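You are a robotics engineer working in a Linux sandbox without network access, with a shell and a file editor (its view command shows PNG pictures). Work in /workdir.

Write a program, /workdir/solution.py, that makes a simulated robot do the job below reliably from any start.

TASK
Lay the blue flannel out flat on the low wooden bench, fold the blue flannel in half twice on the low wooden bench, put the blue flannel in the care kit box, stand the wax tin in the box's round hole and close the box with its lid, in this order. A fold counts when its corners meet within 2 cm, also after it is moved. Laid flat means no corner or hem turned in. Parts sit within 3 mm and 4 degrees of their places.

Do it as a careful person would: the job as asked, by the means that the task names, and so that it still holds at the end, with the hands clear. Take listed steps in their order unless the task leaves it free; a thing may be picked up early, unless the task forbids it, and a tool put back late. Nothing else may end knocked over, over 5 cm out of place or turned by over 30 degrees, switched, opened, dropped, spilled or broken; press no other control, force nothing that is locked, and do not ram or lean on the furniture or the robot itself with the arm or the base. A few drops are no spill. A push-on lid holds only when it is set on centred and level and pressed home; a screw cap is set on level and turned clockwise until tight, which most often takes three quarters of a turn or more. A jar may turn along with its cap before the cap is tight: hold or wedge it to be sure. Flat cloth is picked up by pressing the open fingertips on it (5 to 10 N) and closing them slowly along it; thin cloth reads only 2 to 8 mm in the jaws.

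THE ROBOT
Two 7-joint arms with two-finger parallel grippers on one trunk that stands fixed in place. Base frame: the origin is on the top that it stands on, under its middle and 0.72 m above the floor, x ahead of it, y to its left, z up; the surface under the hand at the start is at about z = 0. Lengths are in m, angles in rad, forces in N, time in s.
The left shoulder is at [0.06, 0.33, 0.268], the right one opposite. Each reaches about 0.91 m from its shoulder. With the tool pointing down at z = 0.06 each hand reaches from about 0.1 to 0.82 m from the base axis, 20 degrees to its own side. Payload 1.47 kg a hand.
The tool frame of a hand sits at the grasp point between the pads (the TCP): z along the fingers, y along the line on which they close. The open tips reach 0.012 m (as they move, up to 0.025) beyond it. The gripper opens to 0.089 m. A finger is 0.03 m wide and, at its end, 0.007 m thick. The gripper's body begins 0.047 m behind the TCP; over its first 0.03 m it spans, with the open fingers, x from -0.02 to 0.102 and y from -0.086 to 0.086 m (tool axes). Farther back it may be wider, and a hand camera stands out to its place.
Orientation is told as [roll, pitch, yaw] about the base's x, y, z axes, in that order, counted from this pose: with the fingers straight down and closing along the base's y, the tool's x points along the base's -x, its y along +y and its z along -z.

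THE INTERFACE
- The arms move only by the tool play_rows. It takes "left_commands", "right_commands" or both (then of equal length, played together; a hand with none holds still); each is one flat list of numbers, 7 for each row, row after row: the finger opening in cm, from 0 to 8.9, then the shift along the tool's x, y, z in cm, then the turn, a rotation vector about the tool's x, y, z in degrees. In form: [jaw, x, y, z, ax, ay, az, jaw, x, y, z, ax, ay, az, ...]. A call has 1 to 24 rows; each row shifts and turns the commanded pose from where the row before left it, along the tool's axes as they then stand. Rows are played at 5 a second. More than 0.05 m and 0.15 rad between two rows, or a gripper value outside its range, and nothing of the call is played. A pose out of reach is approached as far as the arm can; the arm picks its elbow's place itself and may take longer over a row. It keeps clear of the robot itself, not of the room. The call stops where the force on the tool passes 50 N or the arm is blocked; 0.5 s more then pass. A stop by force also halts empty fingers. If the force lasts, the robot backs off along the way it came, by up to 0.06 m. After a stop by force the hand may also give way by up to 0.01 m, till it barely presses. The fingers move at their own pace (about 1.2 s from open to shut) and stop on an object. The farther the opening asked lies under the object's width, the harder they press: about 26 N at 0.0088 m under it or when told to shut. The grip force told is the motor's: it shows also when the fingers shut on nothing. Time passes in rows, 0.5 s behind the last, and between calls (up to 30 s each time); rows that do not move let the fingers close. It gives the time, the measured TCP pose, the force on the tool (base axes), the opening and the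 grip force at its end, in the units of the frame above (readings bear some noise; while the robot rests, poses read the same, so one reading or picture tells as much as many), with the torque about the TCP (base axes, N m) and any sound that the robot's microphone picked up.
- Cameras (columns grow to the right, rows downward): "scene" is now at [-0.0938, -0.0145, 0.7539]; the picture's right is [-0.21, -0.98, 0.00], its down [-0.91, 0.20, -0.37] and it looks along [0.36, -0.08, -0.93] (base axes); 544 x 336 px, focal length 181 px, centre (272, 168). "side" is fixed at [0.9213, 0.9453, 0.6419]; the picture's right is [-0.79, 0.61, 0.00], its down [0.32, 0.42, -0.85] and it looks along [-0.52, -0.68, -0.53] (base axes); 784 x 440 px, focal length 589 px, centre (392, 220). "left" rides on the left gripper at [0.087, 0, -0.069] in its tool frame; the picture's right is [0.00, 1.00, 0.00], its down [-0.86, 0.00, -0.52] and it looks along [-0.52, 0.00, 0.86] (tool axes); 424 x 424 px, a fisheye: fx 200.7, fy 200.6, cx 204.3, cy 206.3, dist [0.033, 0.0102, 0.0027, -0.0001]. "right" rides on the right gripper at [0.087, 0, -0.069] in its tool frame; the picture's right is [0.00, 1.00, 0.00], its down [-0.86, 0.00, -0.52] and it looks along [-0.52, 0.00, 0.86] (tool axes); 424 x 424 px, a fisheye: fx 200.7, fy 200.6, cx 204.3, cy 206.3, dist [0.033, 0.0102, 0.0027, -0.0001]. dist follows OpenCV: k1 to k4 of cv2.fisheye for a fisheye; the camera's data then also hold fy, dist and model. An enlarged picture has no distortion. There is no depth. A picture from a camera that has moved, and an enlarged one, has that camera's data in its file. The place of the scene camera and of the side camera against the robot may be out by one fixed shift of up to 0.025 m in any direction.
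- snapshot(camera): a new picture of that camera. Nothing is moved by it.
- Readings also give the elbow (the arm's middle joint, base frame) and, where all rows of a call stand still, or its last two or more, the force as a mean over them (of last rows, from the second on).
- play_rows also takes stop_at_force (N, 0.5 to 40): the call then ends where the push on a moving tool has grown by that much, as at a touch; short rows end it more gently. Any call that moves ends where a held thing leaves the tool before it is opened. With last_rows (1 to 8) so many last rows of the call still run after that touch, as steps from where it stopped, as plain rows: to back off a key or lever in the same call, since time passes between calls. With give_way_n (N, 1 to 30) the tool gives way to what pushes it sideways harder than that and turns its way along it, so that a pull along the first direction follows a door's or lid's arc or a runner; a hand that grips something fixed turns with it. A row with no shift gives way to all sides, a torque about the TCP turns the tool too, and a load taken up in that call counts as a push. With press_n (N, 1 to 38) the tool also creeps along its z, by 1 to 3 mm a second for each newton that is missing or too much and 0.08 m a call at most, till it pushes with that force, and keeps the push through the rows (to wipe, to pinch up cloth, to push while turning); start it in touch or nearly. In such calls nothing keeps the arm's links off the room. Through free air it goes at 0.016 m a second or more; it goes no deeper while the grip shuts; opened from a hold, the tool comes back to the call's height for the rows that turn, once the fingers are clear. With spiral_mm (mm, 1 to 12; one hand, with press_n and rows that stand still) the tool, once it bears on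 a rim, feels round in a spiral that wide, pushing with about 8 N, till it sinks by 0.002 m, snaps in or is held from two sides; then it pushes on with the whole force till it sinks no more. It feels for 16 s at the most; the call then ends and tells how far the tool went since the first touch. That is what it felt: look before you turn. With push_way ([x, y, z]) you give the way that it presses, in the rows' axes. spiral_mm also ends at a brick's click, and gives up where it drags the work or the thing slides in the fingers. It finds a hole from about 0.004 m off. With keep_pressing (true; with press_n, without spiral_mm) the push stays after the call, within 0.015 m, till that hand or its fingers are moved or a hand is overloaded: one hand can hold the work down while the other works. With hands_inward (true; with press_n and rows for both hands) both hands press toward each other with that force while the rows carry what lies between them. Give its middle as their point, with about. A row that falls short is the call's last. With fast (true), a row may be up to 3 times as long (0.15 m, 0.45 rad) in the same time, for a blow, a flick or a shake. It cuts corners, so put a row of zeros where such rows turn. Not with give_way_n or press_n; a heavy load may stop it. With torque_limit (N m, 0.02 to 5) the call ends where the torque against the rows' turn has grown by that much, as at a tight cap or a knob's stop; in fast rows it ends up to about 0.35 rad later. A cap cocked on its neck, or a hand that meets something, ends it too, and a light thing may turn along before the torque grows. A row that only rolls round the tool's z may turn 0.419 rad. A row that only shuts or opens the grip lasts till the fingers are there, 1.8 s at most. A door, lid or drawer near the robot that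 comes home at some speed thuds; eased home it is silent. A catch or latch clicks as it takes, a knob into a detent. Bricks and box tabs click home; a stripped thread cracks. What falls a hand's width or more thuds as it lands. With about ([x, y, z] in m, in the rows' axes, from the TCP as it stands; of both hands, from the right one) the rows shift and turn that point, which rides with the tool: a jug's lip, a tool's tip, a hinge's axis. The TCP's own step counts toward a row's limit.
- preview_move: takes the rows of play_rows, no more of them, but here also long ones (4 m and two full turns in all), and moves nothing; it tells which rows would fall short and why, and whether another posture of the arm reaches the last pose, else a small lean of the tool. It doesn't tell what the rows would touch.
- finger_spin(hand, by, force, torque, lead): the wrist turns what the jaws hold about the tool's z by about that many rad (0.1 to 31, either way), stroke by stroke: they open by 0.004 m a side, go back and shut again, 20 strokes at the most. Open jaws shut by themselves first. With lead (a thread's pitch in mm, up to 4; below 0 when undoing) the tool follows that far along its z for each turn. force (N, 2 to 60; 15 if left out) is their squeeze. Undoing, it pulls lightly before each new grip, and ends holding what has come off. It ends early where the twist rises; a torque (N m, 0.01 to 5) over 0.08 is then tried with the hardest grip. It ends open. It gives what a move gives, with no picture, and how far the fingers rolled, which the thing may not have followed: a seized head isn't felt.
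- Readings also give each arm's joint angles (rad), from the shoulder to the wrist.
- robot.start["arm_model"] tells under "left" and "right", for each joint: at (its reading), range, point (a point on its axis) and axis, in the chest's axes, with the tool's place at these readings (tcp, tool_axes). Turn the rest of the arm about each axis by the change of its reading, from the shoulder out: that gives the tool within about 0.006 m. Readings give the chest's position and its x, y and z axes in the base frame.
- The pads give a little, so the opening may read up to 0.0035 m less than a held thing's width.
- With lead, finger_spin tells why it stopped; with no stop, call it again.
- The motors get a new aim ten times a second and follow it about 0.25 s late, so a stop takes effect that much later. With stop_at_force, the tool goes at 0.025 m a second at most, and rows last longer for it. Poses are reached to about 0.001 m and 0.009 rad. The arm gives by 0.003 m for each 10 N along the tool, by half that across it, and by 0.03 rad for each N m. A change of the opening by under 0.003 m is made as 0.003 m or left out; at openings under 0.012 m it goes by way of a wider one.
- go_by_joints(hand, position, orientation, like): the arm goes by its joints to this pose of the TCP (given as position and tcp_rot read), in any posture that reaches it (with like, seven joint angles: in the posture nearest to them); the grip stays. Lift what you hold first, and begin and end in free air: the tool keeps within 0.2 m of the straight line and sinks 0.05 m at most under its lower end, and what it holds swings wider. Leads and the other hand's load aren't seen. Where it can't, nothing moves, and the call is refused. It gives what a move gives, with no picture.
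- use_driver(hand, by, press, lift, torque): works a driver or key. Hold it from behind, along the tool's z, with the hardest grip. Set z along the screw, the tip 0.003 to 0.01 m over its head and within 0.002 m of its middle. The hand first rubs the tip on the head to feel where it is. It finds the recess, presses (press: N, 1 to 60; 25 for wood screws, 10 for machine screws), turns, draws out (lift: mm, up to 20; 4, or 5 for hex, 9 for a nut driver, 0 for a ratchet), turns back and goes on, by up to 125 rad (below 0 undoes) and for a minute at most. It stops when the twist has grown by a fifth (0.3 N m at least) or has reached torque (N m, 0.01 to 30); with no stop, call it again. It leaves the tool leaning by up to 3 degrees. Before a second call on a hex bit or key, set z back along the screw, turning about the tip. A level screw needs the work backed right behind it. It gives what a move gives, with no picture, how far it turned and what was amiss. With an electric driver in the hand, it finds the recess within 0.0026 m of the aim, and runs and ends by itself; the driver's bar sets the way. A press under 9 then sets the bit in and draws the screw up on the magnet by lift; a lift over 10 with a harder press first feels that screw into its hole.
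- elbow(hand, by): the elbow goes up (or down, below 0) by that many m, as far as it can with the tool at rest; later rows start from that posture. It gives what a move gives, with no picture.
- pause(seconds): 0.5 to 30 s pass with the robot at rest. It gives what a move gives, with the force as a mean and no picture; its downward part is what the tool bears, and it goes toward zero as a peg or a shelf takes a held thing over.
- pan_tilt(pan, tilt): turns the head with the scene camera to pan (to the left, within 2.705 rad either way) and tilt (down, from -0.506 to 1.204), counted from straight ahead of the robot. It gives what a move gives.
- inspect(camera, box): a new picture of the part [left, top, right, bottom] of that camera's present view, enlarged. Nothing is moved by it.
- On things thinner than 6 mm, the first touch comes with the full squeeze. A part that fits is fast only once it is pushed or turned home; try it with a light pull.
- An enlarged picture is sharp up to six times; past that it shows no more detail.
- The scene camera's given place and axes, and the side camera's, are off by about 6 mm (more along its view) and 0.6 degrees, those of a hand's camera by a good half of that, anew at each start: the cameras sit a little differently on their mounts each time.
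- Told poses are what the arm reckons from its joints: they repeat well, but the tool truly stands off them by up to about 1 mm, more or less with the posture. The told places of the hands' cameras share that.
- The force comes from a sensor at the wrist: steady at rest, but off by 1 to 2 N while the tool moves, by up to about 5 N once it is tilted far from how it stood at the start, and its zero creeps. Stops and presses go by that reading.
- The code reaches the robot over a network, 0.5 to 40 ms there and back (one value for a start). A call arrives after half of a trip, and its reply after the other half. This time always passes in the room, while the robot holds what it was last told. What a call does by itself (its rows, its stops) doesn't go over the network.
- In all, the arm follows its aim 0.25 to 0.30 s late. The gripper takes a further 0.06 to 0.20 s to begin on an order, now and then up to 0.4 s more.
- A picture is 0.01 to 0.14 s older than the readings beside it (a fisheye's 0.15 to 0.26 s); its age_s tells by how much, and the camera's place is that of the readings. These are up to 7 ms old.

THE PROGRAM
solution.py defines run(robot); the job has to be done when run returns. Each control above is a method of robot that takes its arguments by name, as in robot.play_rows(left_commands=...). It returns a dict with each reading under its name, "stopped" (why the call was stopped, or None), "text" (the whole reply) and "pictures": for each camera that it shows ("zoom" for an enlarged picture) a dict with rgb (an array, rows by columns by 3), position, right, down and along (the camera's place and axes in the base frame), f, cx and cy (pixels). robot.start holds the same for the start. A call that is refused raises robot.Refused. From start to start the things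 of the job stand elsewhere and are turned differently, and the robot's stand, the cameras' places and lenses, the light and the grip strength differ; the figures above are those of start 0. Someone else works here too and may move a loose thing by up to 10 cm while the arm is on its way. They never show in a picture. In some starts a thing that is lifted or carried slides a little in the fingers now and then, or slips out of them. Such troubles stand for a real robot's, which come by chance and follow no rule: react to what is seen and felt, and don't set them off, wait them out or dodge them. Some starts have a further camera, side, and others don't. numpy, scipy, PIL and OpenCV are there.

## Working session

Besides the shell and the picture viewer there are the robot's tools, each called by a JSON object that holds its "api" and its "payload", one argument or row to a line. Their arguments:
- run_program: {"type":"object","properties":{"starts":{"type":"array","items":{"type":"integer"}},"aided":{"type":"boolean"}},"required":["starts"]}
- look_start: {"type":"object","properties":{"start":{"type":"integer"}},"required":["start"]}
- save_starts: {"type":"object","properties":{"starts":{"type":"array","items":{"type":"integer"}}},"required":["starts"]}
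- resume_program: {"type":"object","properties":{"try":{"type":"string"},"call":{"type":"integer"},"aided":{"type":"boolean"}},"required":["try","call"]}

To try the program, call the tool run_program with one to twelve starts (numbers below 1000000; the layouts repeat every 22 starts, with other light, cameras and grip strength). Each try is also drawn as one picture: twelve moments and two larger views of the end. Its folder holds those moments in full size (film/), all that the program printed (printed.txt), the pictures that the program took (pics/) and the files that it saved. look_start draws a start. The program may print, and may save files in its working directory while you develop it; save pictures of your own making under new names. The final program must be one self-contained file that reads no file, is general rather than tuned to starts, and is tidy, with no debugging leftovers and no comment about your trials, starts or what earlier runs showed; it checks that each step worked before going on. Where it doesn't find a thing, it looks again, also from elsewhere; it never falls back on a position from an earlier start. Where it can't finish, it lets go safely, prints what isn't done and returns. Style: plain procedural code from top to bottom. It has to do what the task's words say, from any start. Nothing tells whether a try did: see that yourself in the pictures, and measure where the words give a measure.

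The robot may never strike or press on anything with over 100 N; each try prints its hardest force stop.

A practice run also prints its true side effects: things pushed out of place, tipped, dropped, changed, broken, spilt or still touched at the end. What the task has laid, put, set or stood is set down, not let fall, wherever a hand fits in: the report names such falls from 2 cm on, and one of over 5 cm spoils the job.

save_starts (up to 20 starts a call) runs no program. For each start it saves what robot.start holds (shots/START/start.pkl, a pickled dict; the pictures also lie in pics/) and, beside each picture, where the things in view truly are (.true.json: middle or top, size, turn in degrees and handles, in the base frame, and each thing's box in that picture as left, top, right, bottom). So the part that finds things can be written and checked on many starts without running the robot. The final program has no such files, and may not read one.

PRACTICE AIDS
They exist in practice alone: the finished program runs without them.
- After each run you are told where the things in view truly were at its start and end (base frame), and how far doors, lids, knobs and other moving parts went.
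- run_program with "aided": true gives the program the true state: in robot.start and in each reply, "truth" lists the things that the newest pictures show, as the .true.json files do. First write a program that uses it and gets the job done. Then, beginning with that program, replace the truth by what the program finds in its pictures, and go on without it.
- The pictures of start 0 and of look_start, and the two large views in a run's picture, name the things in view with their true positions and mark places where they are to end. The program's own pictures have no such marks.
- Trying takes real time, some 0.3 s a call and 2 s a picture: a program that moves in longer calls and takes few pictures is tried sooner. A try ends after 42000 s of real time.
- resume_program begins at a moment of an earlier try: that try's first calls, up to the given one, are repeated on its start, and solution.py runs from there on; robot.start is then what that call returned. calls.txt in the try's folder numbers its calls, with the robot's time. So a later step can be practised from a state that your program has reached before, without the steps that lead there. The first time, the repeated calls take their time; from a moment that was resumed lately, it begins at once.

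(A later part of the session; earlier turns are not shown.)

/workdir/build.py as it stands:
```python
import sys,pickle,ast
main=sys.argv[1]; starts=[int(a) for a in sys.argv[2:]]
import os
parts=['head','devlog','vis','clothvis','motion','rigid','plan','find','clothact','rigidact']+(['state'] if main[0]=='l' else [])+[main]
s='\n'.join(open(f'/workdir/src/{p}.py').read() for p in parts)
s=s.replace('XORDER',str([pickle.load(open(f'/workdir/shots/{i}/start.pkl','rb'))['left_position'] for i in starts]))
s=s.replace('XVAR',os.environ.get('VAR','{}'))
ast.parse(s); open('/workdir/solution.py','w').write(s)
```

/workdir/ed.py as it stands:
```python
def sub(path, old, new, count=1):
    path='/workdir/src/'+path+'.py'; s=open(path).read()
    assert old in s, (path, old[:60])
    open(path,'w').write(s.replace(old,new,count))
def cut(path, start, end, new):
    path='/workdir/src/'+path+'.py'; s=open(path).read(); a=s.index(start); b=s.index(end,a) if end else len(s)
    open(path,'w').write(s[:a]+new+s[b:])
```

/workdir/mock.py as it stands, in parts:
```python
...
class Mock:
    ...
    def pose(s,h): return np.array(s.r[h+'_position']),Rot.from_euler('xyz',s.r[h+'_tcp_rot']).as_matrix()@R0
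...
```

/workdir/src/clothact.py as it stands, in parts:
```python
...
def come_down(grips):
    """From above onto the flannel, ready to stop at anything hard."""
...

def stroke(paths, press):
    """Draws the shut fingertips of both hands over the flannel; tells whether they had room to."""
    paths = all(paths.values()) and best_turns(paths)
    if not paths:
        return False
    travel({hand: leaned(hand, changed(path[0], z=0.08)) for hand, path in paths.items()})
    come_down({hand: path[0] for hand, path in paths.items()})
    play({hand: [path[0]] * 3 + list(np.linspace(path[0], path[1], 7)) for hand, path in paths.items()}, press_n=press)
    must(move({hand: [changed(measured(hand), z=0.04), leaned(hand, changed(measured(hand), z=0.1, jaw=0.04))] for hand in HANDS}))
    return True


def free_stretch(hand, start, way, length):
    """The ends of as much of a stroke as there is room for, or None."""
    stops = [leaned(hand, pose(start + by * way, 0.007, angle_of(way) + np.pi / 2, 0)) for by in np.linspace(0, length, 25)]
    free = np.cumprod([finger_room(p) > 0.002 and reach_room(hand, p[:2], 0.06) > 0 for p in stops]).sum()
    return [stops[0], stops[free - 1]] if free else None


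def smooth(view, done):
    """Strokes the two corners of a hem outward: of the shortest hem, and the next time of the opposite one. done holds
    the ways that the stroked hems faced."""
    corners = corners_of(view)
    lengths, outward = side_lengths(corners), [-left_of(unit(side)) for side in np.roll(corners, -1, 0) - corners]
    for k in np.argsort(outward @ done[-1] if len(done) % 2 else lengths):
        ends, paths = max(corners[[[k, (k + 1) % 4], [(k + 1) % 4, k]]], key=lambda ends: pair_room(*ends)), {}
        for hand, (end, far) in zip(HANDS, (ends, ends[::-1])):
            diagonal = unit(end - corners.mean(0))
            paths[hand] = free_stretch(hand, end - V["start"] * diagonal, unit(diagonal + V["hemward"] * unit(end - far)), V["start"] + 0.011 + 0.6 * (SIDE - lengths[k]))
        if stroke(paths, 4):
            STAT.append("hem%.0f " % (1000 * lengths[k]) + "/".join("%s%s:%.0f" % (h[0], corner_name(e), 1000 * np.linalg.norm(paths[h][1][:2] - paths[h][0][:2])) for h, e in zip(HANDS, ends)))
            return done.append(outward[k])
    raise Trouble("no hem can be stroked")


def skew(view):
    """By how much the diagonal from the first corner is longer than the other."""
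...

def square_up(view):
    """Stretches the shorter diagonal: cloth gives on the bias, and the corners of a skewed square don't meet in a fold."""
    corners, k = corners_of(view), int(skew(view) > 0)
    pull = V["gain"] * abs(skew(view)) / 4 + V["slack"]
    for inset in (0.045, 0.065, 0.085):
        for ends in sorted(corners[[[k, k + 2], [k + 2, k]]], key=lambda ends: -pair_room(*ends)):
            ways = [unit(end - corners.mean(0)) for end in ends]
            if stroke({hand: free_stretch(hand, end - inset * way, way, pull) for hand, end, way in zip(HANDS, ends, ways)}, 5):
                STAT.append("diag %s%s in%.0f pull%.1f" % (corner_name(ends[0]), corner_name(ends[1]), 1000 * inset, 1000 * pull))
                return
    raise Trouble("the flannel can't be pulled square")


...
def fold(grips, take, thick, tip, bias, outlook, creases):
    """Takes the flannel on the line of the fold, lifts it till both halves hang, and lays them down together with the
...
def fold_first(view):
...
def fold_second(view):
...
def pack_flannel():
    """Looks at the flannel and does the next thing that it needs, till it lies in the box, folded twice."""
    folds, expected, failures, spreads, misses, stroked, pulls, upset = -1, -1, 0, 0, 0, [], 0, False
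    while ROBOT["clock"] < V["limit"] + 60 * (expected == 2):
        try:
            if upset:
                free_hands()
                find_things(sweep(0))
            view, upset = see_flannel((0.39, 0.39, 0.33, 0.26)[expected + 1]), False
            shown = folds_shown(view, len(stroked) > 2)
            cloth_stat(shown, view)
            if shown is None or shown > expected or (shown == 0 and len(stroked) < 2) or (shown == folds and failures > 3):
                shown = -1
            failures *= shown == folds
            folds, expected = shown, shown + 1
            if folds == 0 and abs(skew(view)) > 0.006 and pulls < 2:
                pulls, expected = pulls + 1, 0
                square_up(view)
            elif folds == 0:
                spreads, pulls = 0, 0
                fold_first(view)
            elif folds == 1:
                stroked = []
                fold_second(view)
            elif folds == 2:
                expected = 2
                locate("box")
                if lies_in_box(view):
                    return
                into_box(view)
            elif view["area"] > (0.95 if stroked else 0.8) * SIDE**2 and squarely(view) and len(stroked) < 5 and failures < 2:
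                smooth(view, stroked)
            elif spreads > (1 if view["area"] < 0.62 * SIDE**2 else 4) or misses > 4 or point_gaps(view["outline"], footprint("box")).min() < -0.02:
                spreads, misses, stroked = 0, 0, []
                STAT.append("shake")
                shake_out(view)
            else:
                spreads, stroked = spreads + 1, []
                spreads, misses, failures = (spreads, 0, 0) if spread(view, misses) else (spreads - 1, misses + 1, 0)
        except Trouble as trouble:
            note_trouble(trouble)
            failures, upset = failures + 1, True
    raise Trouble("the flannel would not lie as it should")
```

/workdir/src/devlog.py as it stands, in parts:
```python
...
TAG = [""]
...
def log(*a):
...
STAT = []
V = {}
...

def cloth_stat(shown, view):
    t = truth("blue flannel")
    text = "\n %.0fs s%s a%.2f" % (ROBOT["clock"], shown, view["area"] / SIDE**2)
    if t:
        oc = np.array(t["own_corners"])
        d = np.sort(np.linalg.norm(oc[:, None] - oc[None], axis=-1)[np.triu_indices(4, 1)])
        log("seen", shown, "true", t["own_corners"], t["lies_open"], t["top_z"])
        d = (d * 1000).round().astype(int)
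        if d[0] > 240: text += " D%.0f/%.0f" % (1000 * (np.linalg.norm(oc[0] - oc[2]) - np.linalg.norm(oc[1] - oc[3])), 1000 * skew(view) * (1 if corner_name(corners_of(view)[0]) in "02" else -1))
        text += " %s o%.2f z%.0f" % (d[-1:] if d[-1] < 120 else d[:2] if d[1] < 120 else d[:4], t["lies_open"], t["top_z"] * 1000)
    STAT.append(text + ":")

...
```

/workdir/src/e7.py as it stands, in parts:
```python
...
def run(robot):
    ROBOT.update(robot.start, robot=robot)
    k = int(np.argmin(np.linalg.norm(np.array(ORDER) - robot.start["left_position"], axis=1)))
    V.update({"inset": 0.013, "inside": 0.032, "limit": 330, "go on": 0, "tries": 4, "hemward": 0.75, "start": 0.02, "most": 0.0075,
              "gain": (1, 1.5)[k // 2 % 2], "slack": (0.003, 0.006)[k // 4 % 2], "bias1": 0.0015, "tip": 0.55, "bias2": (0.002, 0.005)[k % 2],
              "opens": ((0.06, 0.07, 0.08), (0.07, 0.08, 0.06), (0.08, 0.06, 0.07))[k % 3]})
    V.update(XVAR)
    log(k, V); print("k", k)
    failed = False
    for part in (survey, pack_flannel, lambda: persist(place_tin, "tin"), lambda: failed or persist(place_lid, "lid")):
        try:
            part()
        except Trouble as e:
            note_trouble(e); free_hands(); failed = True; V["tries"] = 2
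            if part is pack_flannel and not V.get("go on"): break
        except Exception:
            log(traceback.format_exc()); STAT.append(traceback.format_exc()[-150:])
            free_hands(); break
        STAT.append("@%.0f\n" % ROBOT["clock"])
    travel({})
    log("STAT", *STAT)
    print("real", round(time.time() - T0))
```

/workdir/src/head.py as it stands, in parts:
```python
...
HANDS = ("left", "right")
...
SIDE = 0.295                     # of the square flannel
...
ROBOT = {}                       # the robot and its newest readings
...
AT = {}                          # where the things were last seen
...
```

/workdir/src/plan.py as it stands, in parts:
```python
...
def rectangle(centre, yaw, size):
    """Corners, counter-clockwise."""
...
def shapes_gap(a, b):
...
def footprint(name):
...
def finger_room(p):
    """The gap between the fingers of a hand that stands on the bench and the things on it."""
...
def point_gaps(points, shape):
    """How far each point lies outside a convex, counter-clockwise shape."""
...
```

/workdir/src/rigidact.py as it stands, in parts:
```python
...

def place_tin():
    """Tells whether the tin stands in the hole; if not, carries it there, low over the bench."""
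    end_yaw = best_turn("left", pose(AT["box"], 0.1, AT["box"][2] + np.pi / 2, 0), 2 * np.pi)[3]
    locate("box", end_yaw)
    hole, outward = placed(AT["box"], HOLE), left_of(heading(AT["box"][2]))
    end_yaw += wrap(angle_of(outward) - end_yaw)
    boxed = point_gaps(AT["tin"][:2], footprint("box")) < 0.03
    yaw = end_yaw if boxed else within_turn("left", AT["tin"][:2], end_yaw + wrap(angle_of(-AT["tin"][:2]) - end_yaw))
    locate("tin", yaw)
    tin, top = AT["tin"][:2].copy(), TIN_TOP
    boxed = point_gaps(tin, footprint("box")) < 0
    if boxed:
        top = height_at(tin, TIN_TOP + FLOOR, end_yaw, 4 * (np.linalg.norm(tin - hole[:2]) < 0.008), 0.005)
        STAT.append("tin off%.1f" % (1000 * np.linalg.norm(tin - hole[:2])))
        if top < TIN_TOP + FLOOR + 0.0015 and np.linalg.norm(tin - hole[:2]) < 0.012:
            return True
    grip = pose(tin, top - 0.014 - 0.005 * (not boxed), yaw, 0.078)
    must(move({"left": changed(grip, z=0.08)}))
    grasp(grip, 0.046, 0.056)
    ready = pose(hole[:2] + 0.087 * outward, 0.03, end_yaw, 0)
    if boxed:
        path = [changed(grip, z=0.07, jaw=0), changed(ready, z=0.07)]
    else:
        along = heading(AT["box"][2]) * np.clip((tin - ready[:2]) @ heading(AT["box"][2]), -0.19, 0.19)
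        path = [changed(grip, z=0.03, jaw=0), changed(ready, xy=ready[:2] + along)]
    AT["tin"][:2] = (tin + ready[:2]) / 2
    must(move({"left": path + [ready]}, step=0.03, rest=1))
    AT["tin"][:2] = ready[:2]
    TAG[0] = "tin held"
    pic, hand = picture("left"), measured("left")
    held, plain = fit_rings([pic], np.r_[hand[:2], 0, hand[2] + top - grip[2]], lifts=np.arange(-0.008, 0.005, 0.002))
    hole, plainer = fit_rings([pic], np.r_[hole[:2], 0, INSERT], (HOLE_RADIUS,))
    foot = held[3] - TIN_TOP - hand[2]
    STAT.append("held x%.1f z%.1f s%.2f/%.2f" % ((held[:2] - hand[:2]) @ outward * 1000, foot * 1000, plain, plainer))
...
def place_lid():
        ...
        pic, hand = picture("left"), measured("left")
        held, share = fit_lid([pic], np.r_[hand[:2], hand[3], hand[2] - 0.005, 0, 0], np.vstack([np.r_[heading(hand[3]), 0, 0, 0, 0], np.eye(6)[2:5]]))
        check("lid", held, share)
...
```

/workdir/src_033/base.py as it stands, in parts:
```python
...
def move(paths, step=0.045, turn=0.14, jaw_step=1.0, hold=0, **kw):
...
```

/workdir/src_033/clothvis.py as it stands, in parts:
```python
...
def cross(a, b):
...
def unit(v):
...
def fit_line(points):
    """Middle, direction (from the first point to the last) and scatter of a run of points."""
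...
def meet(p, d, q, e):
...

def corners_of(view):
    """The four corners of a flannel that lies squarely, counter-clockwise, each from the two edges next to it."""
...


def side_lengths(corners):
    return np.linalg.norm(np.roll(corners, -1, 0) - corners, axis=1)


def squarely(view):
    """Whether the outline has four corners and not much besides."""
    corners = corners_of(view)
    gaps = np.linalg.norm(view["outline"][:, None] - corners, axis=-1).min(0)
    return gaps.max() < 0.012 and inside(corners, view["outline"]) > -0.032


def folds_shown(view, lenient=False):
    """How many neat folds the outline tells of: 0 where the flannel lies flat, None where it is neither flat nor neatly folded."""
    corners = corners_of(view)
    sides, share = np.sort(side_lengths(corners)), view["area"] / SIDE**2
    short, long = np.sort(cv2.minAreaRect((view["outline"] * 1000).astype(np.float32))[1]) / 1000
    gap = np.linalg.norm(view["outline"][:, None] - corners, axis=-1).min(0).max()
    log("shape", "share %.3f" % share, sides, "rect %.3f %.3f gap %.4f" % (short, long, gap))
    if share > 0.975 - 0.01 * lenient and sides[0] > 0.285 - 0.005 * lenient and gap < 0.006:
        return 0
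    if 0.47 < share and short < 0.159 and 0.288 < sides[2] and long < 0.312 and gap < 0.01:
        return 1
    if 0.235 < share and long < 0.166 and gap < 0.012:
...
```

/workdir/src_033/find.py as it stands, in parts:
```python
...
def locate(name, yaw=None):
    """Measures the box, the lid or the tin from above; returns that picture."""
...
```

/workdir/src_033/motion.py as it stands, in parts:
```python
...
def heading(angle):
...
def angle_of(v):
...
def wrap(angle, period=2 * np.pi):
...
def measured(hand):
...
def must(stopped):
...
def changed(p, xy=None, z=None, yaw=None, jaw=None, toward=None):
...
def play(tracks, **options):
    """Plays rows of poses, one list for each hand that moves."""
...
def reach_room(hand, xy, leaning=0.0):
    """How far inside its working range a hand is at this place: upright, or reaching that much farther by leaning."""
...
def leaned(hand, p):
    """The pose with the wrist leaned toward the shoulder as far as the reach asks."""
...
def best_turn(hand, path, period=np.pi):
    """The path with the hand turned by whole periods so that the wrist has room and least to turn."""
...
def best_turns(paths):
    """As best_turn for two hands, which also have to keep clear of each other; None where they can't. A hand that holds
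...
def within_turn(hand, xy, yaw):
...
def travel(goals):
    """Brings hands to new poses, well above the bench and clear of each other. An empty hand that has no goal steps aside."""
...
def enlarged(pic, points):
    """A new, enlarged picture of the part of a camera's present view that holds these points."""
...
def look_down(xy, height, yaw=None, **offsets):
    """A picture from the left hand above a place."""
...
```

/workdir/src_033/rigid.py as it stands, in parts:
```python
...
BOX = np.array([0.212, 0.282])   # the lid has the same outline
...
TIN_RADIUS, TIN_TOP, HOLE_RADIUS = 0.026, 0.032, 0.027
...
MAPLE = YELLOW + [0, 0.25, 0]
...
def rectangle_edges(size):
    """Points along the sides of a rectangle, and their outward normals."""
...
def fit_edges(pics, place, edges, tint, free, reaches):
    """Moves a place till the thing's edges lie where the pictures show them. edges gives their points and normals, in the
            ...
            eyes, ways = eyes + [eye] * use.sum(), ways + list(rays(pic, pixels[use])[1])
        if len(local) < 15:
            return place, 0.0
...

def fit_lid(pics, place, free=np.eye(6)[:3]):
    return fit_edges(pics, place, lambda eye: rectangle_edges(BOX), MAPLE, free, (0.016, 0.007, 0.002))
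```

```bash
cd /workdir; rm -rf src_037; cp -r src src_037; cat > /tmp/e38.py <<'EOF'
from ed import *
cut('clothvis','def corners_of(view):','def side_lengths','''def frame_of(view):
    """The corners of the smallest rectangle round the outline, counter-clockwise."""
    rough = cv2.boxPoints(cv2.minAreaRect((view["outline"] * 1000).astype(np.float32))).astype(float) / 1000
    return rough if cross(rough[1] - rough[0], rough[2] - rough[1]) > 0 else rough[::-1]


def corners_of(view):
    """The four tips of a flannel that lies squarely, counter-clockwise."""
    line, rough, corners = view["outline"], frame_of(view), []
    for k in range(4):
        way = unit(unit(rough[k] - rough[k - 1]) + unit(rough[k] - rough[k - 3]))
        far = line @ way
        tip = line[far > far.max() - 0.002].mean(0)
        corners.append(tip + way * (far.max() + 0.0013 - tip @ way))
    return np.array(corners)


def bluntness(view):
    """How far the outline stays, at its worst corner, from where the two edges next to that corner would meet."""
    line, rough, gaps = view["outline"], frame_of(view), []
    for k in range(4):
        ways = [unit(rough[k - 3] - rough[k]), unit(rough[k - 1] - rough[k])]
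        edges = []
        for way, inward in (ways, ways[::-1]):
            along, inside = (line - rough[k]) @ way, (line - rough[k]) @ inward
            near = (along > 0.018) & (along < 0.07) & (inside < np.minimum(0.8 * along, 0.035))
            edges += fit_line(line[near])[:2] if near.sum() > 15 else (rough[k], way)
        gaps.append(np.linalg.norm(line - meet(*edges), axis=1).min())
    return max(gaps)


''')
cut('clothvis','def squarely(view):',None,'''def squarely(view):
    """Whether the outline has four corners and not much besides."""
    return bluntness(view) < 0.012 and inside(corners_of(view), view["outline"]) > -0.032


def folds_shown(view, lenient=False):
    """How many neat folds the outline tells of: 0 where the flannel lies flat, None where it is neither flat nor neatly folded."""
    sides, share, gap = np.sort(side_lengths(corners_of(view))), view["area"] / SIDE**2, bluntness(view)
    short, long = np.sort(side_lengths(frame_of(view))[:2])
    log("shape", "share %.3f" % share, sides, "rect %.3f %.3f gap %.4f" % (short, long, gap))
    if share > 0.965 and sides[0] > 0.286 - 0.004 * lenient and gap < 0.006:
        return 0
    if 0.47 < share and short < 0.157 and 0.29 < sides[2] and long < 0.31 and gap < 0.01:
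        return 1
    if 0.235 < share and long < 0.166 and gap < 0.012:
        return 2
    return None
''')
cut('clothact','def stroke(paths, press):','def smooth(','''def stroke(paths, press):
    """Glides the shut fingertips of both hands over the flannel, which lays over what stands up, then presses and draws
    them on. Tells whether they had room to."""
    paths = all(paths.values()) and best_turns(paths)
    if not paths:
        return False
    travel({hand: leaned(hand, changed(path[0], z=0.08)) for hand, path in paths.items()})
    come_down({hand: path[0] for hand, path in paths.items()})
    must(move({hand: path[1] for hand, path in paths.items()}, step=0.008))
    play({hand: [path[1]] * 3 + list(np.linspace(path[1], path[2], 7)) for hand, path in paths.items()}, press_n=press)
    must(move({hand: [changed(measured(hand), z=0.04), leaned(hand, changed(measured(hand), z=0.1, jaw=0.04))] for hand in HANDS}))
    return True


def free_stretch(hand, start, way, length, glide=0.0):
    """Where a stroke comes down, and the ends of as much of it as there is room for, or None."""
    stops = [leaned(hand, pose(start + by * way, 0.005, angle_of(way) + np.pi / 2, 0)) for by in (-glide, *np.linspace(0, length, 25))]
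    free = np.cumprod([finger_room(p) > 0.002 and reach_room(hand, p[:2], 0.06) > 0 for p in stops]).sum()
    return [changed(stops[0], z=0.007), stops[1], stops[free - 1]] if free > 1 else None


''')
sub('clothact','V["start"] + 0.011 + 0.6 * (SIDE - lengths[k]))','0.028 + 0.6 * (SIDE - lengths[k]), 0.03)')
sub('clothact','paths[h][1][:2] - paths[h][0][:2]','paths[h][2][:2] - paths[h][1][:2]')
cut('clothact','def square_up(view):','    for inset in (0.045','''def diagonal_turn(view):
    """The direction of the diagonal from the first corner as a doubled angle, so that the other diagonal has the opposite one."""
    corners = corners_of(view)
    return heading(2 * angle_of(corners[0] - corners[2]))


def square_up(view, excess):
    """Stretches the diagonal that is too short: cloth gives on the bias, and the corners of a skewed square don't meet in a fold."""
    corners, k, pull = corners_of(view), int(excess > 0), abs(excess) / 3.1 + 0.0035
''')
sub('clothact','''    folds, expected, failures, spreads, misses, stroked, pulls, upset = -1, -1, 0, 0, 0, [], 0, False
''','''    folds, expected, failures, spreads, misses, stroked, pulls, grain, upset = -1, -1, 0, 0, 0, [], 0, np.zeros(2), False
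''')
sub('clothact','''            if folds == 0 and abs(skew(view)) > 0.006 and pulls < 2:
                pulls, expected = pulls + 1, 0
                square_up(view)
            elif folds == 0:
                spreads, pulls = 0, 0
                fold_first(view)
            elif folds == 1:
                stroked = []
                fold_second(view)
''','''            grain = grain * bool(stroked) + skew(view) * diagonal_turn(view) * (pulls == 0)
            excess = skew(view) - V["aim"] * np.sign(grain @ diagonal_turn(view))
            if folds == 0 and abs(excess) > 0.003 + 0.001 * pulls and pulls < 3:
                pulls, expected = pulls + 1, 0
                square_up(view, excess)
            elif folds == 0:
                spreads = 1
                fold_first(view)
            elif folds == 1:
                spreads, stroked, pulls = 2, [], 0
                fold_second(view)
''')
sub('clothact','''                spreads, misses, stroked = 0, 0, []
''','''                spreads, misses, stroked, pulls = 0, 0, [], 0
''')
sub('clothact','''                spreads, stroked = spreads + 1, []
''','''                spreads, stroked, pulls = spreads + 1, [], 0
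''')
sub('clothact','''            cloth_stat(shown, view)
''','''            cloth_stat(shown, view)
            note_stack(view, expected)
''')
sub('clothact','V["limit"] + 60 * (expected == 2)','V["limit"] + 30 * expected')
open('/workdir/src/devlog.py','a').write('''
def note_stack(view, expected):
    if expected < 1 or not squarely(view) or view["area"] > 0.6 * SIDE**2 or "creases" not in AT:
        return
    corners = corners_of(view)
    order = np.argsort(corners @ np.sum(AT["creases"], 0))[:1 if len(AT["creases"]) == 2 else 2]
    boxed = point_gaps(AT["flannel"], footprint("box")) < 0
    for k in order:
        out = unit(unit(corners[k] - corners[k - 1]) + unit(corners[k] - corners[k - 3]))
        at = corners[k] - 0.012 * out
        yaw = best_turn("left", pose(at, 0.1, angle_of(-out), 0), 2 * np.pi)[3]
        for tag, height, ahead in (("stack above", 0.19, 0.0), ("stack aslant", 0.155, 0.11))[len(AT["creases"]) == 1:2 - boxed]:
            TAG[0] = "stack plain"
            try:
                pic = look_down(at, height, yaw, ahead=ahead)
            except Trouble:
                continue
            TAG[0] = tag
            enlarged(pic, np.c_[rectangle(at, 0, (0.06, 0.06)), np.full(4, 0.005)])
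''')
sub('rigid','if len(local) < 15:','if len(local) < 10:')
sub('rigid','''def fit_lid(pics, place, free=np.eye(6)[:3]):
    return fit_edges(pics, place, lambda eye: rectangle_edges(BOX), MAPLE, free, (0.016, 0.007, 0.002))''','''def fit_lid(pics, place, free=np.eye(6)[:3], reaches=(0.016, 0.007, 0.002)):
    return fit_edges(pics, place, lambda eye: rectangle_edges(BOX), MAPLE, free, reaches)''')
sub('rigidact','''np.eye(6)[2:5]]))''','''np.eye(6)[2:5]]),
                              (0.007, 0.002))''')
sub('rigidact','''def place_tin():''','''def tin_turn(end_yaw):
    """The hand's yaw at the tin: with the camera away from the mast and the fingers clear of the box."""
    tin, box = AT["tin"][:2], footprint("box")
    if point_gaps(tin, box) < 0:
        return end_yaw
    wanted = end_yaw + wrap(angle_of(-tin) - end_yaw) * (point_gaps(tin, box) > 0.1)
    yaws = within_turn("left", tin, wanted + np.radians(np.arange(-90, 91, 10)))
    return yaws[(np.minimum(shapes_gap(rectangle(tin, yaws, (0.03, 0.125)), box), 0.012) - 0.001 * np.abs(yaws - wanted)).argmax()]


def place_tin():''')
sub('rigidact','''    boxed = point_gaps(AT["tin"][:2], footprint("box")) < 0.03
    yaw = end_yaw if boxed else within_turn("left", AT["tin"][:2], end_yaw + wrap(angle_of(-AT["tin"][:2]) - end_yaw))
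    locate("tin", yaw)
    tin, top = AT["tin"][:2].copy(), TIN_TOP
    boxed = point_gaps(tin, footprint("box")) < 0
''','''    locate("tin", tin_turn(end_yaw))
    tin, top, yaw = AT["tin"][:2].copy(), TIN_TOP, tin_turn(end_yaw)
    gap = point_gaps(tin, footprint("box"))
    boxed = gap < 0
''')
sub('rigidact','''        along = heading(AT["box"][2]) * np.clip((tin - ready[:2]) @ heading(AT["box"][2]), -0.19, 0.19)
        path = [changed(grip, z=0.03, jaw=0), changed(ready, xy=ready[:2] + along)]
''','''        clear = tin + unit(tin - AT["box"][:2]) * 1.5 * max(0.07 - gap, 0)
        along = heading(AT["box"][2]) * np.clip((clear - ready[:2]) @ heading(AT["box"][2]), -0.19, 0.19)
        path = [changed(grip, z=0.03, jaw=0), changed(grip, xy=clear, z=0.03, jaw=0), changed(ready, xy=ready[:2] + along)]
''')
cut('e7','    V.update({"inset"','    V.update(XVAR)','''    V.update({"inset": 0.013, "inside": (0.022, 0.032, 0.045)[k // 4], "limit": 400, "go on": 0, "tries": 4, "hemward": 0.75, "start": (0.009, 0.015)[k // 2 % 2], "most": 0.0075,
              "aim": (0, -0.003, -0.006)[k % 3], "bias1": 0.0, "tip": 0.55, "bias2": 0.0,
              "opens": ((0.07, 0.08, 0.045), (0.045, 0.07, 0.08))[k % 2]})
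''')
sub('e7','''        STAT.append("@%.0f\\n" % ROBOT["clock"])
''','''        STAT.append("@%.0f\\n" % ROBOT["clock"])
        if ROBOT["clock"] > V["limit"] + 20: break
''')
EOF
PYTHONPATH=. python3 /tmp/e38.py && python3 build.py e7 12 13 14 15 16 17 18 19 20 21 4 5 && cat mock.py | head -80
```

```text
"""Kinematic stand-in for the robot with a crude renderer: lets all code paths run and checks row limits."""
import sys,pickle,numpy as np,glob,json,os,cv2
from scipy.spatial.transform import Rotation as Rot
R0=np.diag([-1.,1,-1])
rng=np.random.default_rng(0)
TEX=1+0.12*cv2.GaussianBlur(rng.normal(size=(1600,1600)),(0,0),2)*5
def H(a): return np.array([np.cos(a),np.sin(a)])
def rect(c,yaw,a,b): u,v=H(yaw)*a/2,H(yaw+np.pi/2)*b/2; return np.array([u+v,v-u,-u-v,u-v])+c[:2]
class Mock:
    class Refused(Exception): pass
    def __init__(s,i):
        s.start=pickle.load(open(f'/workdir/shots/{i}/start.pkl','rb')); th={}
        for f in glob.glob(f'/workdir/shots/{i}/pics/*.true.json'):
            for t in json.load(open(f))['things']: th[t['name']]=t
        s.r={k:v for k,v in s.start.items() if k!='pictures'}
        s.box=np.r_[np.array(th['care kit box inside']['top'][:2])+[-.0248,.0248],np.pi/4,0]
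        s.lid=np.r_[th['maple box lid']['centre'][:2],np.radians(th['maple box lid']['yaw']),0]; s.tin=np.r_[th['red wax tin']['centre'][:2],0,0]
        oc=np.array(th['blue flannel']['own_corners'])[:,:2]; d=oc[2]-oc[3]; n=np.array([d[1],-d[0]])/np.linalg.norm(d)*0.13
        s.cloth=np.array([oc[3]+n,oc[2]+n,oc[2],oc[3]]); s.own=None; s.held=None; s.cam=s.start['pictures']['left']; s.tell(); s.start['truth']=s.r['truth']; s.start['pictures']={}
    def tell(s):
        oc=np.c_[s.cloth if s.own is None else s.own,[0]*4]
        s.r['truth']=[dict(name='blue flannel',own_corners=oc.tolist(),centre=[*s.cloth.mean(0),0],top_z=.01,lies_open=.99)]+[dict(name=n,centre=[*p[:2],p[3]],yaw=np.degrees(p[2]),tilt=0) for n,p in(('care kit box',s.box),('maple box lid',s.lid),('red wax tin',s.tin))]
    def pose(s,h): return np.array(s.r[h+'_position']),Rot.from_euler('xyz',s.r[h+'_tcp_rot']).as_matrix()@R0
    def play_rows(s,fast=False,**k):
        s.r['stopped']=None
        for h in('left','right'):
            if h+'_commands' not in k: continue
            rows=np.array(k[h+'_commands']).reshape(-1,7); assert len(rows)<=24
            p,R=s.pose(h); q=list(s.r[h+'_joint angles']); sh=np.array([.06,.33 if h=='left' else -.33]); q[2]=0
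            for r in rows:
                m=3 if fast else 1
                assert np.linalg.norm(r[1:4])<=5*m and np.radians(np.linalg.norm(r[4:]))<=.15*m and 0<=r[0]<=8.9,r
                a0=np.arctan2(*(p[:2]-sh)[::-1]); dp=R@r[1:4]/100; p=p+dp;R=R@Rot.from_rotvec(r[4:],degrees=True).as_matrix()
                q[6]+=(-np.radians(r[6])-(np.arctan2(*(p[:2]-sh)[::-1])-a0))*(1 if h=='left' else -1)
                w=p-0.0*R[:,2]-0.3*R[:,2]; d=np.linalg.norm([np.linalg.norm(w[:2]-sh)-0.076,w[2]-0.321])
                if d>0.655 or abs(q[6])>3.05: print('  !! out of range',h,p.round(3),round(d,3),round(q[6],2))
                if h=='left':
                    if s.held is not None: s.held+=[dp[0],dp[1],-np.radians(r[6]),dp[2]]
                    if r[0]>0.1: s.held=None
                    elif s.held is None:
                        for t in(s.tin,s.lid):
                            if np.linalg.norm(t[:2]-p[:2])<.01 and p[2]<t[3]+.05: s.held=t
            if k.get('stop_at_force') in (3,4) and h=='left':
                dz=(0.053 if s.held is s.lid else 0.018 if s.held is s.tin else 0.048 if s.lid[3]>0.02 else 0.037)+0.025-p[2]; p=p+[0,0,dz]
                if s.held is not None: s.held[3]+=dz
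            s.r[h+'_position']=list(p);s.r[h+'_tcp_rot']=list(Rot.from_matrix(R@R0).as_euler('xyz'));s.r[h+'_joint angles']=q
            s.r[h+'_grip_width']=max(rows[-1,0]/100,.004) if s.held is None or h=='right' else (.051 if s.held is s.tin else .02);s.r[h+'_grasp_force']=25
        s.r['clock']+=len(rows)*.2+.5
        return dict(s.r,pictures={})
    def go_by_joints(s,hand,position,orientation,like):
        p0,R0_=s.pose(hand); s.r['stopped']=None; s.r[hand+'_joint angles']=list(like); s.r[hand+'_position']=list(position); s.r[hand+'_tcp_rot']=list(orientation); s.r['clock']+=1.5
        p,R=s.pose(hand); sh=np.array([.06,.33 if hand=='left' else -.33]); w=p-0.3*R[:,2]; d=np.linalg.norm([np.linalg.norm(w[:2]-sh)-0.076,w[2]-0.321])
        if d>0.655 or abs(like[6])>3.05: print('  !! joints out of range',hand,p.round(3),round(d,3),round(like[6],2))
        if hand=='left' and s.held is not None: s.held+=[*(p-p0)[:2],np.arctan2(R[1,0],R[0,0])-np.arctan2(R0_[1,0],R0_[0,0]),(p-p0)[2]]
        return dict(s.r,pictures={})
    def pause(s,seconds): return dict(s.r,pictures={})
    def camera(s,h):
        p,R=s.pose(h); al=np.array([-.52,0,.854]); return dict(s.cam,position=p+R@[.087,0,-.069],right=R[:,1],along=R@al,down=R@np.cross(al,[0,1,0]))
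    def render(s,c):
        eye,d=s.g['rays'](c,np.stack(np.meshgrid(np.arange(424.),np.arange(424.)),-1),np.zeros(6)); d[...,2]=np.minimum(d[...,2],-1e-3)
        at=lambda z:(eye+d*((z-eye[2])/d[...,2:]))[...,:2]
        def loc(p,z): q=at(z+p[3])-p[:2]; return q@H(p[2]),q@H(p[2]+np.pi/2)
        ij=((at(0)+.5)*1000).astype(int)%1600; im=TEX[ij[...,0],ij[...,1]][...,None]*np.array([160,120,90.])
        u,v=loc(s.box,.005); ins=(abs(u)<.106)&(abs(v)<.141); im[ins]=(65,80,65); im[ins&(v>.065)]=(130,75,55)
        u,v=loc(s.box,.015); im[(abs(u)<.106)&(abs(v-.103)<.038)&(np.hypot(u,v-.1)>.027)]=(225,185,115)
        q=at(.002); e=np.roll(s.cloth,-1,0)-s.cloth; cr=np.array([e[k,0]*(q[...,1]-s.cloth[k,1])-e[k,1]*(q[...,0]-s.cloth[k,0]) for k in range(4)])
        im[(cr>0).all(0)|(cr<0).all(0)]=(70,120,190)
        for z in np.linspace(0.005,.044,12):
            u,v=loc(s.box,z); o=np.maximum(abs(u)-.106,abs(v)-.141); im[(o<0)&(o>-.006)]=(130,75,55)
        u,v=loc(s.tin,.032); im[np.hypot(u,v)<.026]=(150,140,135); im[np.hypot(u,v)<.0205]=(110,100,97)
        u,v=loc(s.lid,.01); im[(abs(u)<.106)&(abs(v)<.141)]=(225,185,115)
        u,v=loc(s.lid,.025); im[np.hypot(u,v)<.01]=(170,120,20)
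        s.tell(); return dict(c,rgb=np.clip(cv2.GaussianBlur(im,(0,0),.7),0,255).astype(np.uint8))
    def snapshot(s,camera): p=s.render(s.camera(camera)); return dict(s.r,pictures={camera:p})
    def inspect(s,camera,box):
        assert min(box)>=0 and max(box)<=424,box
        c=s.camera(camera); _,d=s.g['rays'](c,np.array([[(box[0]+box[2])/2,(box[1]+box[3])/2]]),np.zeros(6)); al=d[0]; ri=np.cross(c['down'],al); ri/=np.linalg.norm(ri)
        p=s.render(dict(position=c['position'],along=al,right=ri,down=np.cross(al,ri),f=212/np.tan((box[2]-box[0])/400),cx=212,cy=212)); return dict(s.r,pictures={'zoom':p})
def hook(g,m):
    def after(name,f):
```

```bash
cd /workdir; timeout 500 python3 mock.py 12 15 2>&1 | tail -50 | cut -c1-220
```

```text
k 0
real 22
12 @17
 
 19s sNone a0.33 [130 130 221 221] o0.99 z10: pair(l2* r3)drag15 l4.0 r4.0 span285 
 60s sNone a0.96 D0/0 [280 280 296 296] o0.99 z10: hem281 l0:37/r3:37 
 75s s0 a1.01 D17/17 [296 296 296 296] o0.99 z10: hem297 l0:27/r1:27 
 89s s0 a1.01 D17/17 [296 296 296 296] o0.99 z10: diag 31 in45 pull8.9 
 103s s0 a1.01 D17/17 [296 296 296 296] o0.99 z10: diag 31 in45 pull9.1 
 117s s0 a1.01 D17/17 [296 296 296 296] o0.99 z10: diag 31 in45 pull8.9 
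 131s s0 a1.01 D17/17 [296 296 296 296] o0.99 z10: way-65 turn-22 tip0.35 l4.0/r4.0 sym148,148,-148,-148 l4.0/r4.0 
 155s s1 a0.51 [148 148 296 296] o0.99 z10: hem l way10 turn-15 tip0.55 
   g70 l4.0/r4.0 sym-148,-148,148,148 l4.0/r4.0 
 185s s2 a0.26 [148 148 150 150] o0.99 z10: l4.0 l4.0 l4.0 
 210s s2 a0.24 [150 150 150 150] o0.99 z10: @215
 l51.0 held x0.4 z-13.0 s1.14/1.48 touch-0.0 top18.0 tin off0.7 @248
 lid z10.4 t0.0 l20.0 held x0.0 z0.1 a0.0 s1.00 touch0.0 lid z48.3 t0.1 top48.0 pressed48.0 @285

k 3
real 23
15 @17
 
 19s sNone a0.28 [130 130 207 207] o0.99 z10: pair(l2* rx)drag200 l4.0 pair(l0* r1)drag0 r4.0 span285 
 71s sNone a0.96 D0/0 [280 280 296 296] o0.99 z10: hem296 l3:1/r2:3 
 86s s0 a1.01 D17/17 [296 296 296 296] o0.99 z10: hem296 l0:27/r1:27 
 100s s0 a1.01 D17/16 [296 296 296 296] o0.99 z10: diag 31 in45 pull8.8 
 114s s0 a1.01 D17/16 [296 296 296 296] o0.99 z10: diag 31 in45 pull8.7 
 128s s0 a1.01 D17/15 [296 296 296 296] o0.99 z10: diag 31 in45 pull8.5 
 142s s0 a1.01 D17/16 [296 296 296 296] o0.99 z10: way-65 turn-22 tip0.35 l4.0/r4.0 sym148,148,-148,-148 l4.0/r4.0 
 166s s1 a0.51 [148 148 296 296] o0.99 z10: hem l way10 turn-15 tip0.55 
   g45 l4.0/r4.0 sym-148,-148,148,148 l4.0/r4.0 
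 195s s2 a0.26 [148 148 150 150] o0.99 z10: l4.0 l4.0 l4.0 
 220s s2 a0.24 [150 150 150 150] o0.99 z10: @224
 l51.0 held x0.0 z-13.0 s1.12/1.48 touch-0.0 top18.0 tin off1.1 @257
 lid z10.4 t0.0 l20.0 held x-0.1 z0.2 a0.0 s1.00 touch0.0 lid z48.3 t0.1 top48.0 pressed48.0 @296
```

```bash
cd /workdir; cat > /tmp/e38b.py <<'EOF'
from ed import *
cut('clothact','def free_stretch(','def smooth(','''def free_stretch(hand, start, way, length, glide=0):
    """Where a stroke comes down, glide millimetres before its start, and the ends of as much of it as there is room for; or None."""
    stops = [leaned(hand, pose(start + 0.001 * k * way, 0.005, angle_of(way) + np.pi / 2, 0)) for k in range(-glide, round(1000 * length) + 1)]
    stops = stops[:np.cumprod([finger_room(p) > 0.002 and reach_room(hand, p[:2], 0.06) > 0 for p in stops]).sum()]
    return stops and [changed(stops[0], z=0.007), stops[:glide + 1][-1], stops[-1]]


''')
sub('clothact','lengths[k]), 0.03)','lengths[k]), 30)')
EOF
PYTHONPATH=. python3 /tmp/e38b.py && python3 build.py e7 12 13 14 15 16 17 18 19 20 21 4 5 && timeout 500 python3 mock.py 15 20 2>&1 | tail -50 | cut -c1-220
```

```text
k 3
real 21
15 @17
 
 19s sNone a0.28 [130 130 207 207] o0.99 z10: pair(l2* rx)drag200 l4.0 pair(l0* r1)drag0 r4.0 span285 
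 71s sNone a0.96 D0/0 [280 280 296 296] o0.99 z10: hem280 l0:37/r3:0 
 86s s0 a1.01 D17/16 [296 296 296 296] o0.99 z10: hem297 l0:27/r1:27 
 100s s0 a1.01 D17/17 [296 296 296 296] o0.99 z10: diag 31 in45 pull9.1 
 114s s0 a1.01 D17/16 [296 296 296 296] o0.99 z10: diag 31 in45 pull8.7 
 128s s0 a1.01 D17/16 [296 296 296 296] o0.99 z10: diag 31 in45 pull8.7 
 142s s0 a1.01 D17/17 [296 296 296 296] o0.99 z10: way-65 turn-22 tip0.35 l4.0/r4.0 sym148,148,-148,-148 l4.0/r4.0 
 166s s1 a0.51 [148 148 296 296] o0.99 z10: hem l way10 turn-15 tip0.55 
   g45 l4.0/r4.0 sym-148,-148,148,148 l4.0/r4.0 
 195s s2 a0.26 [148 148 150 150] o0.99 z10: l4.0 l4.0 l4.0 
 220s s2 a0.24 [150 150 150 150] o0.99 z10: @224
 l51.0 held x0.0 z-13.0 s1.12/1.48 touch-0.0 top18.0 tin off1.1 @257
 lid z10.4 t0.0 l20.0 held x-0.1 z0.2 a0.0 s1.00 touch0.0 lid z48.3 t0.1 top48.0 pressed48.0 @296

k 8
real 20
20 @17
 
 19s sNone a0.31 [130 130 205 205] o0.99 z10: pair(l2* rx)drag186 l4.0 pair(l0* r1)drag0 r4.0 span285 
 71s sNone a0.96 D0/-0 [280 280 296 296] o0.99 z10: hem280 l1:0/r2:33 
 86s s0 a1.01 D17/17 [296 296 296 296] o0.99 z10: hem296 l0:27/r3:26 
 100s s0 a1.01 D17/17 [296 296 296 296] o0.99 z10: diag 31 in45 pull10.8 
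 114s s0 a1.01 D17/17 [296 296 296 296] o0.99 z10: diag 31 in45 pull10.8 
 128s s0 a1.01 D17/17 [296 296 296 296] o0.99 z10: diag 31 in45 pull10.8 
 142s s0 a1.01 D17/17 [296 296 296 296] o0.99 z10: way-155 turn67 tip0.35 l4.0/r4.0 sym148,148,-148,-148 l4.0/r4.0 
 168s s1 a0.51 [148 148 296 296] o0.99 z10: hem l way107 turn-8 tip0.55 
   g70 l4.0/r4.0 sym-148,-148,148,148 l4.0/r4.0 
 199s s2 a0.26 [148 148 150 150] o0.99 z10: l4.0 l4.0 l4.0 
 226s s2 a0.24 [150 150 150 150] o0.99 z10: @230
 l51.0 held x-0.0 z-13.0 s1.16/1.48 touch-0.0 top18.0 tin off1.1 @263
 lid z10.4 t0.1 l20.0 held x0.0 z0.2 a-0.0 s1.00 touch0.0 lid z48.3 t0.1 top48.0 pressed48.0 @300
```

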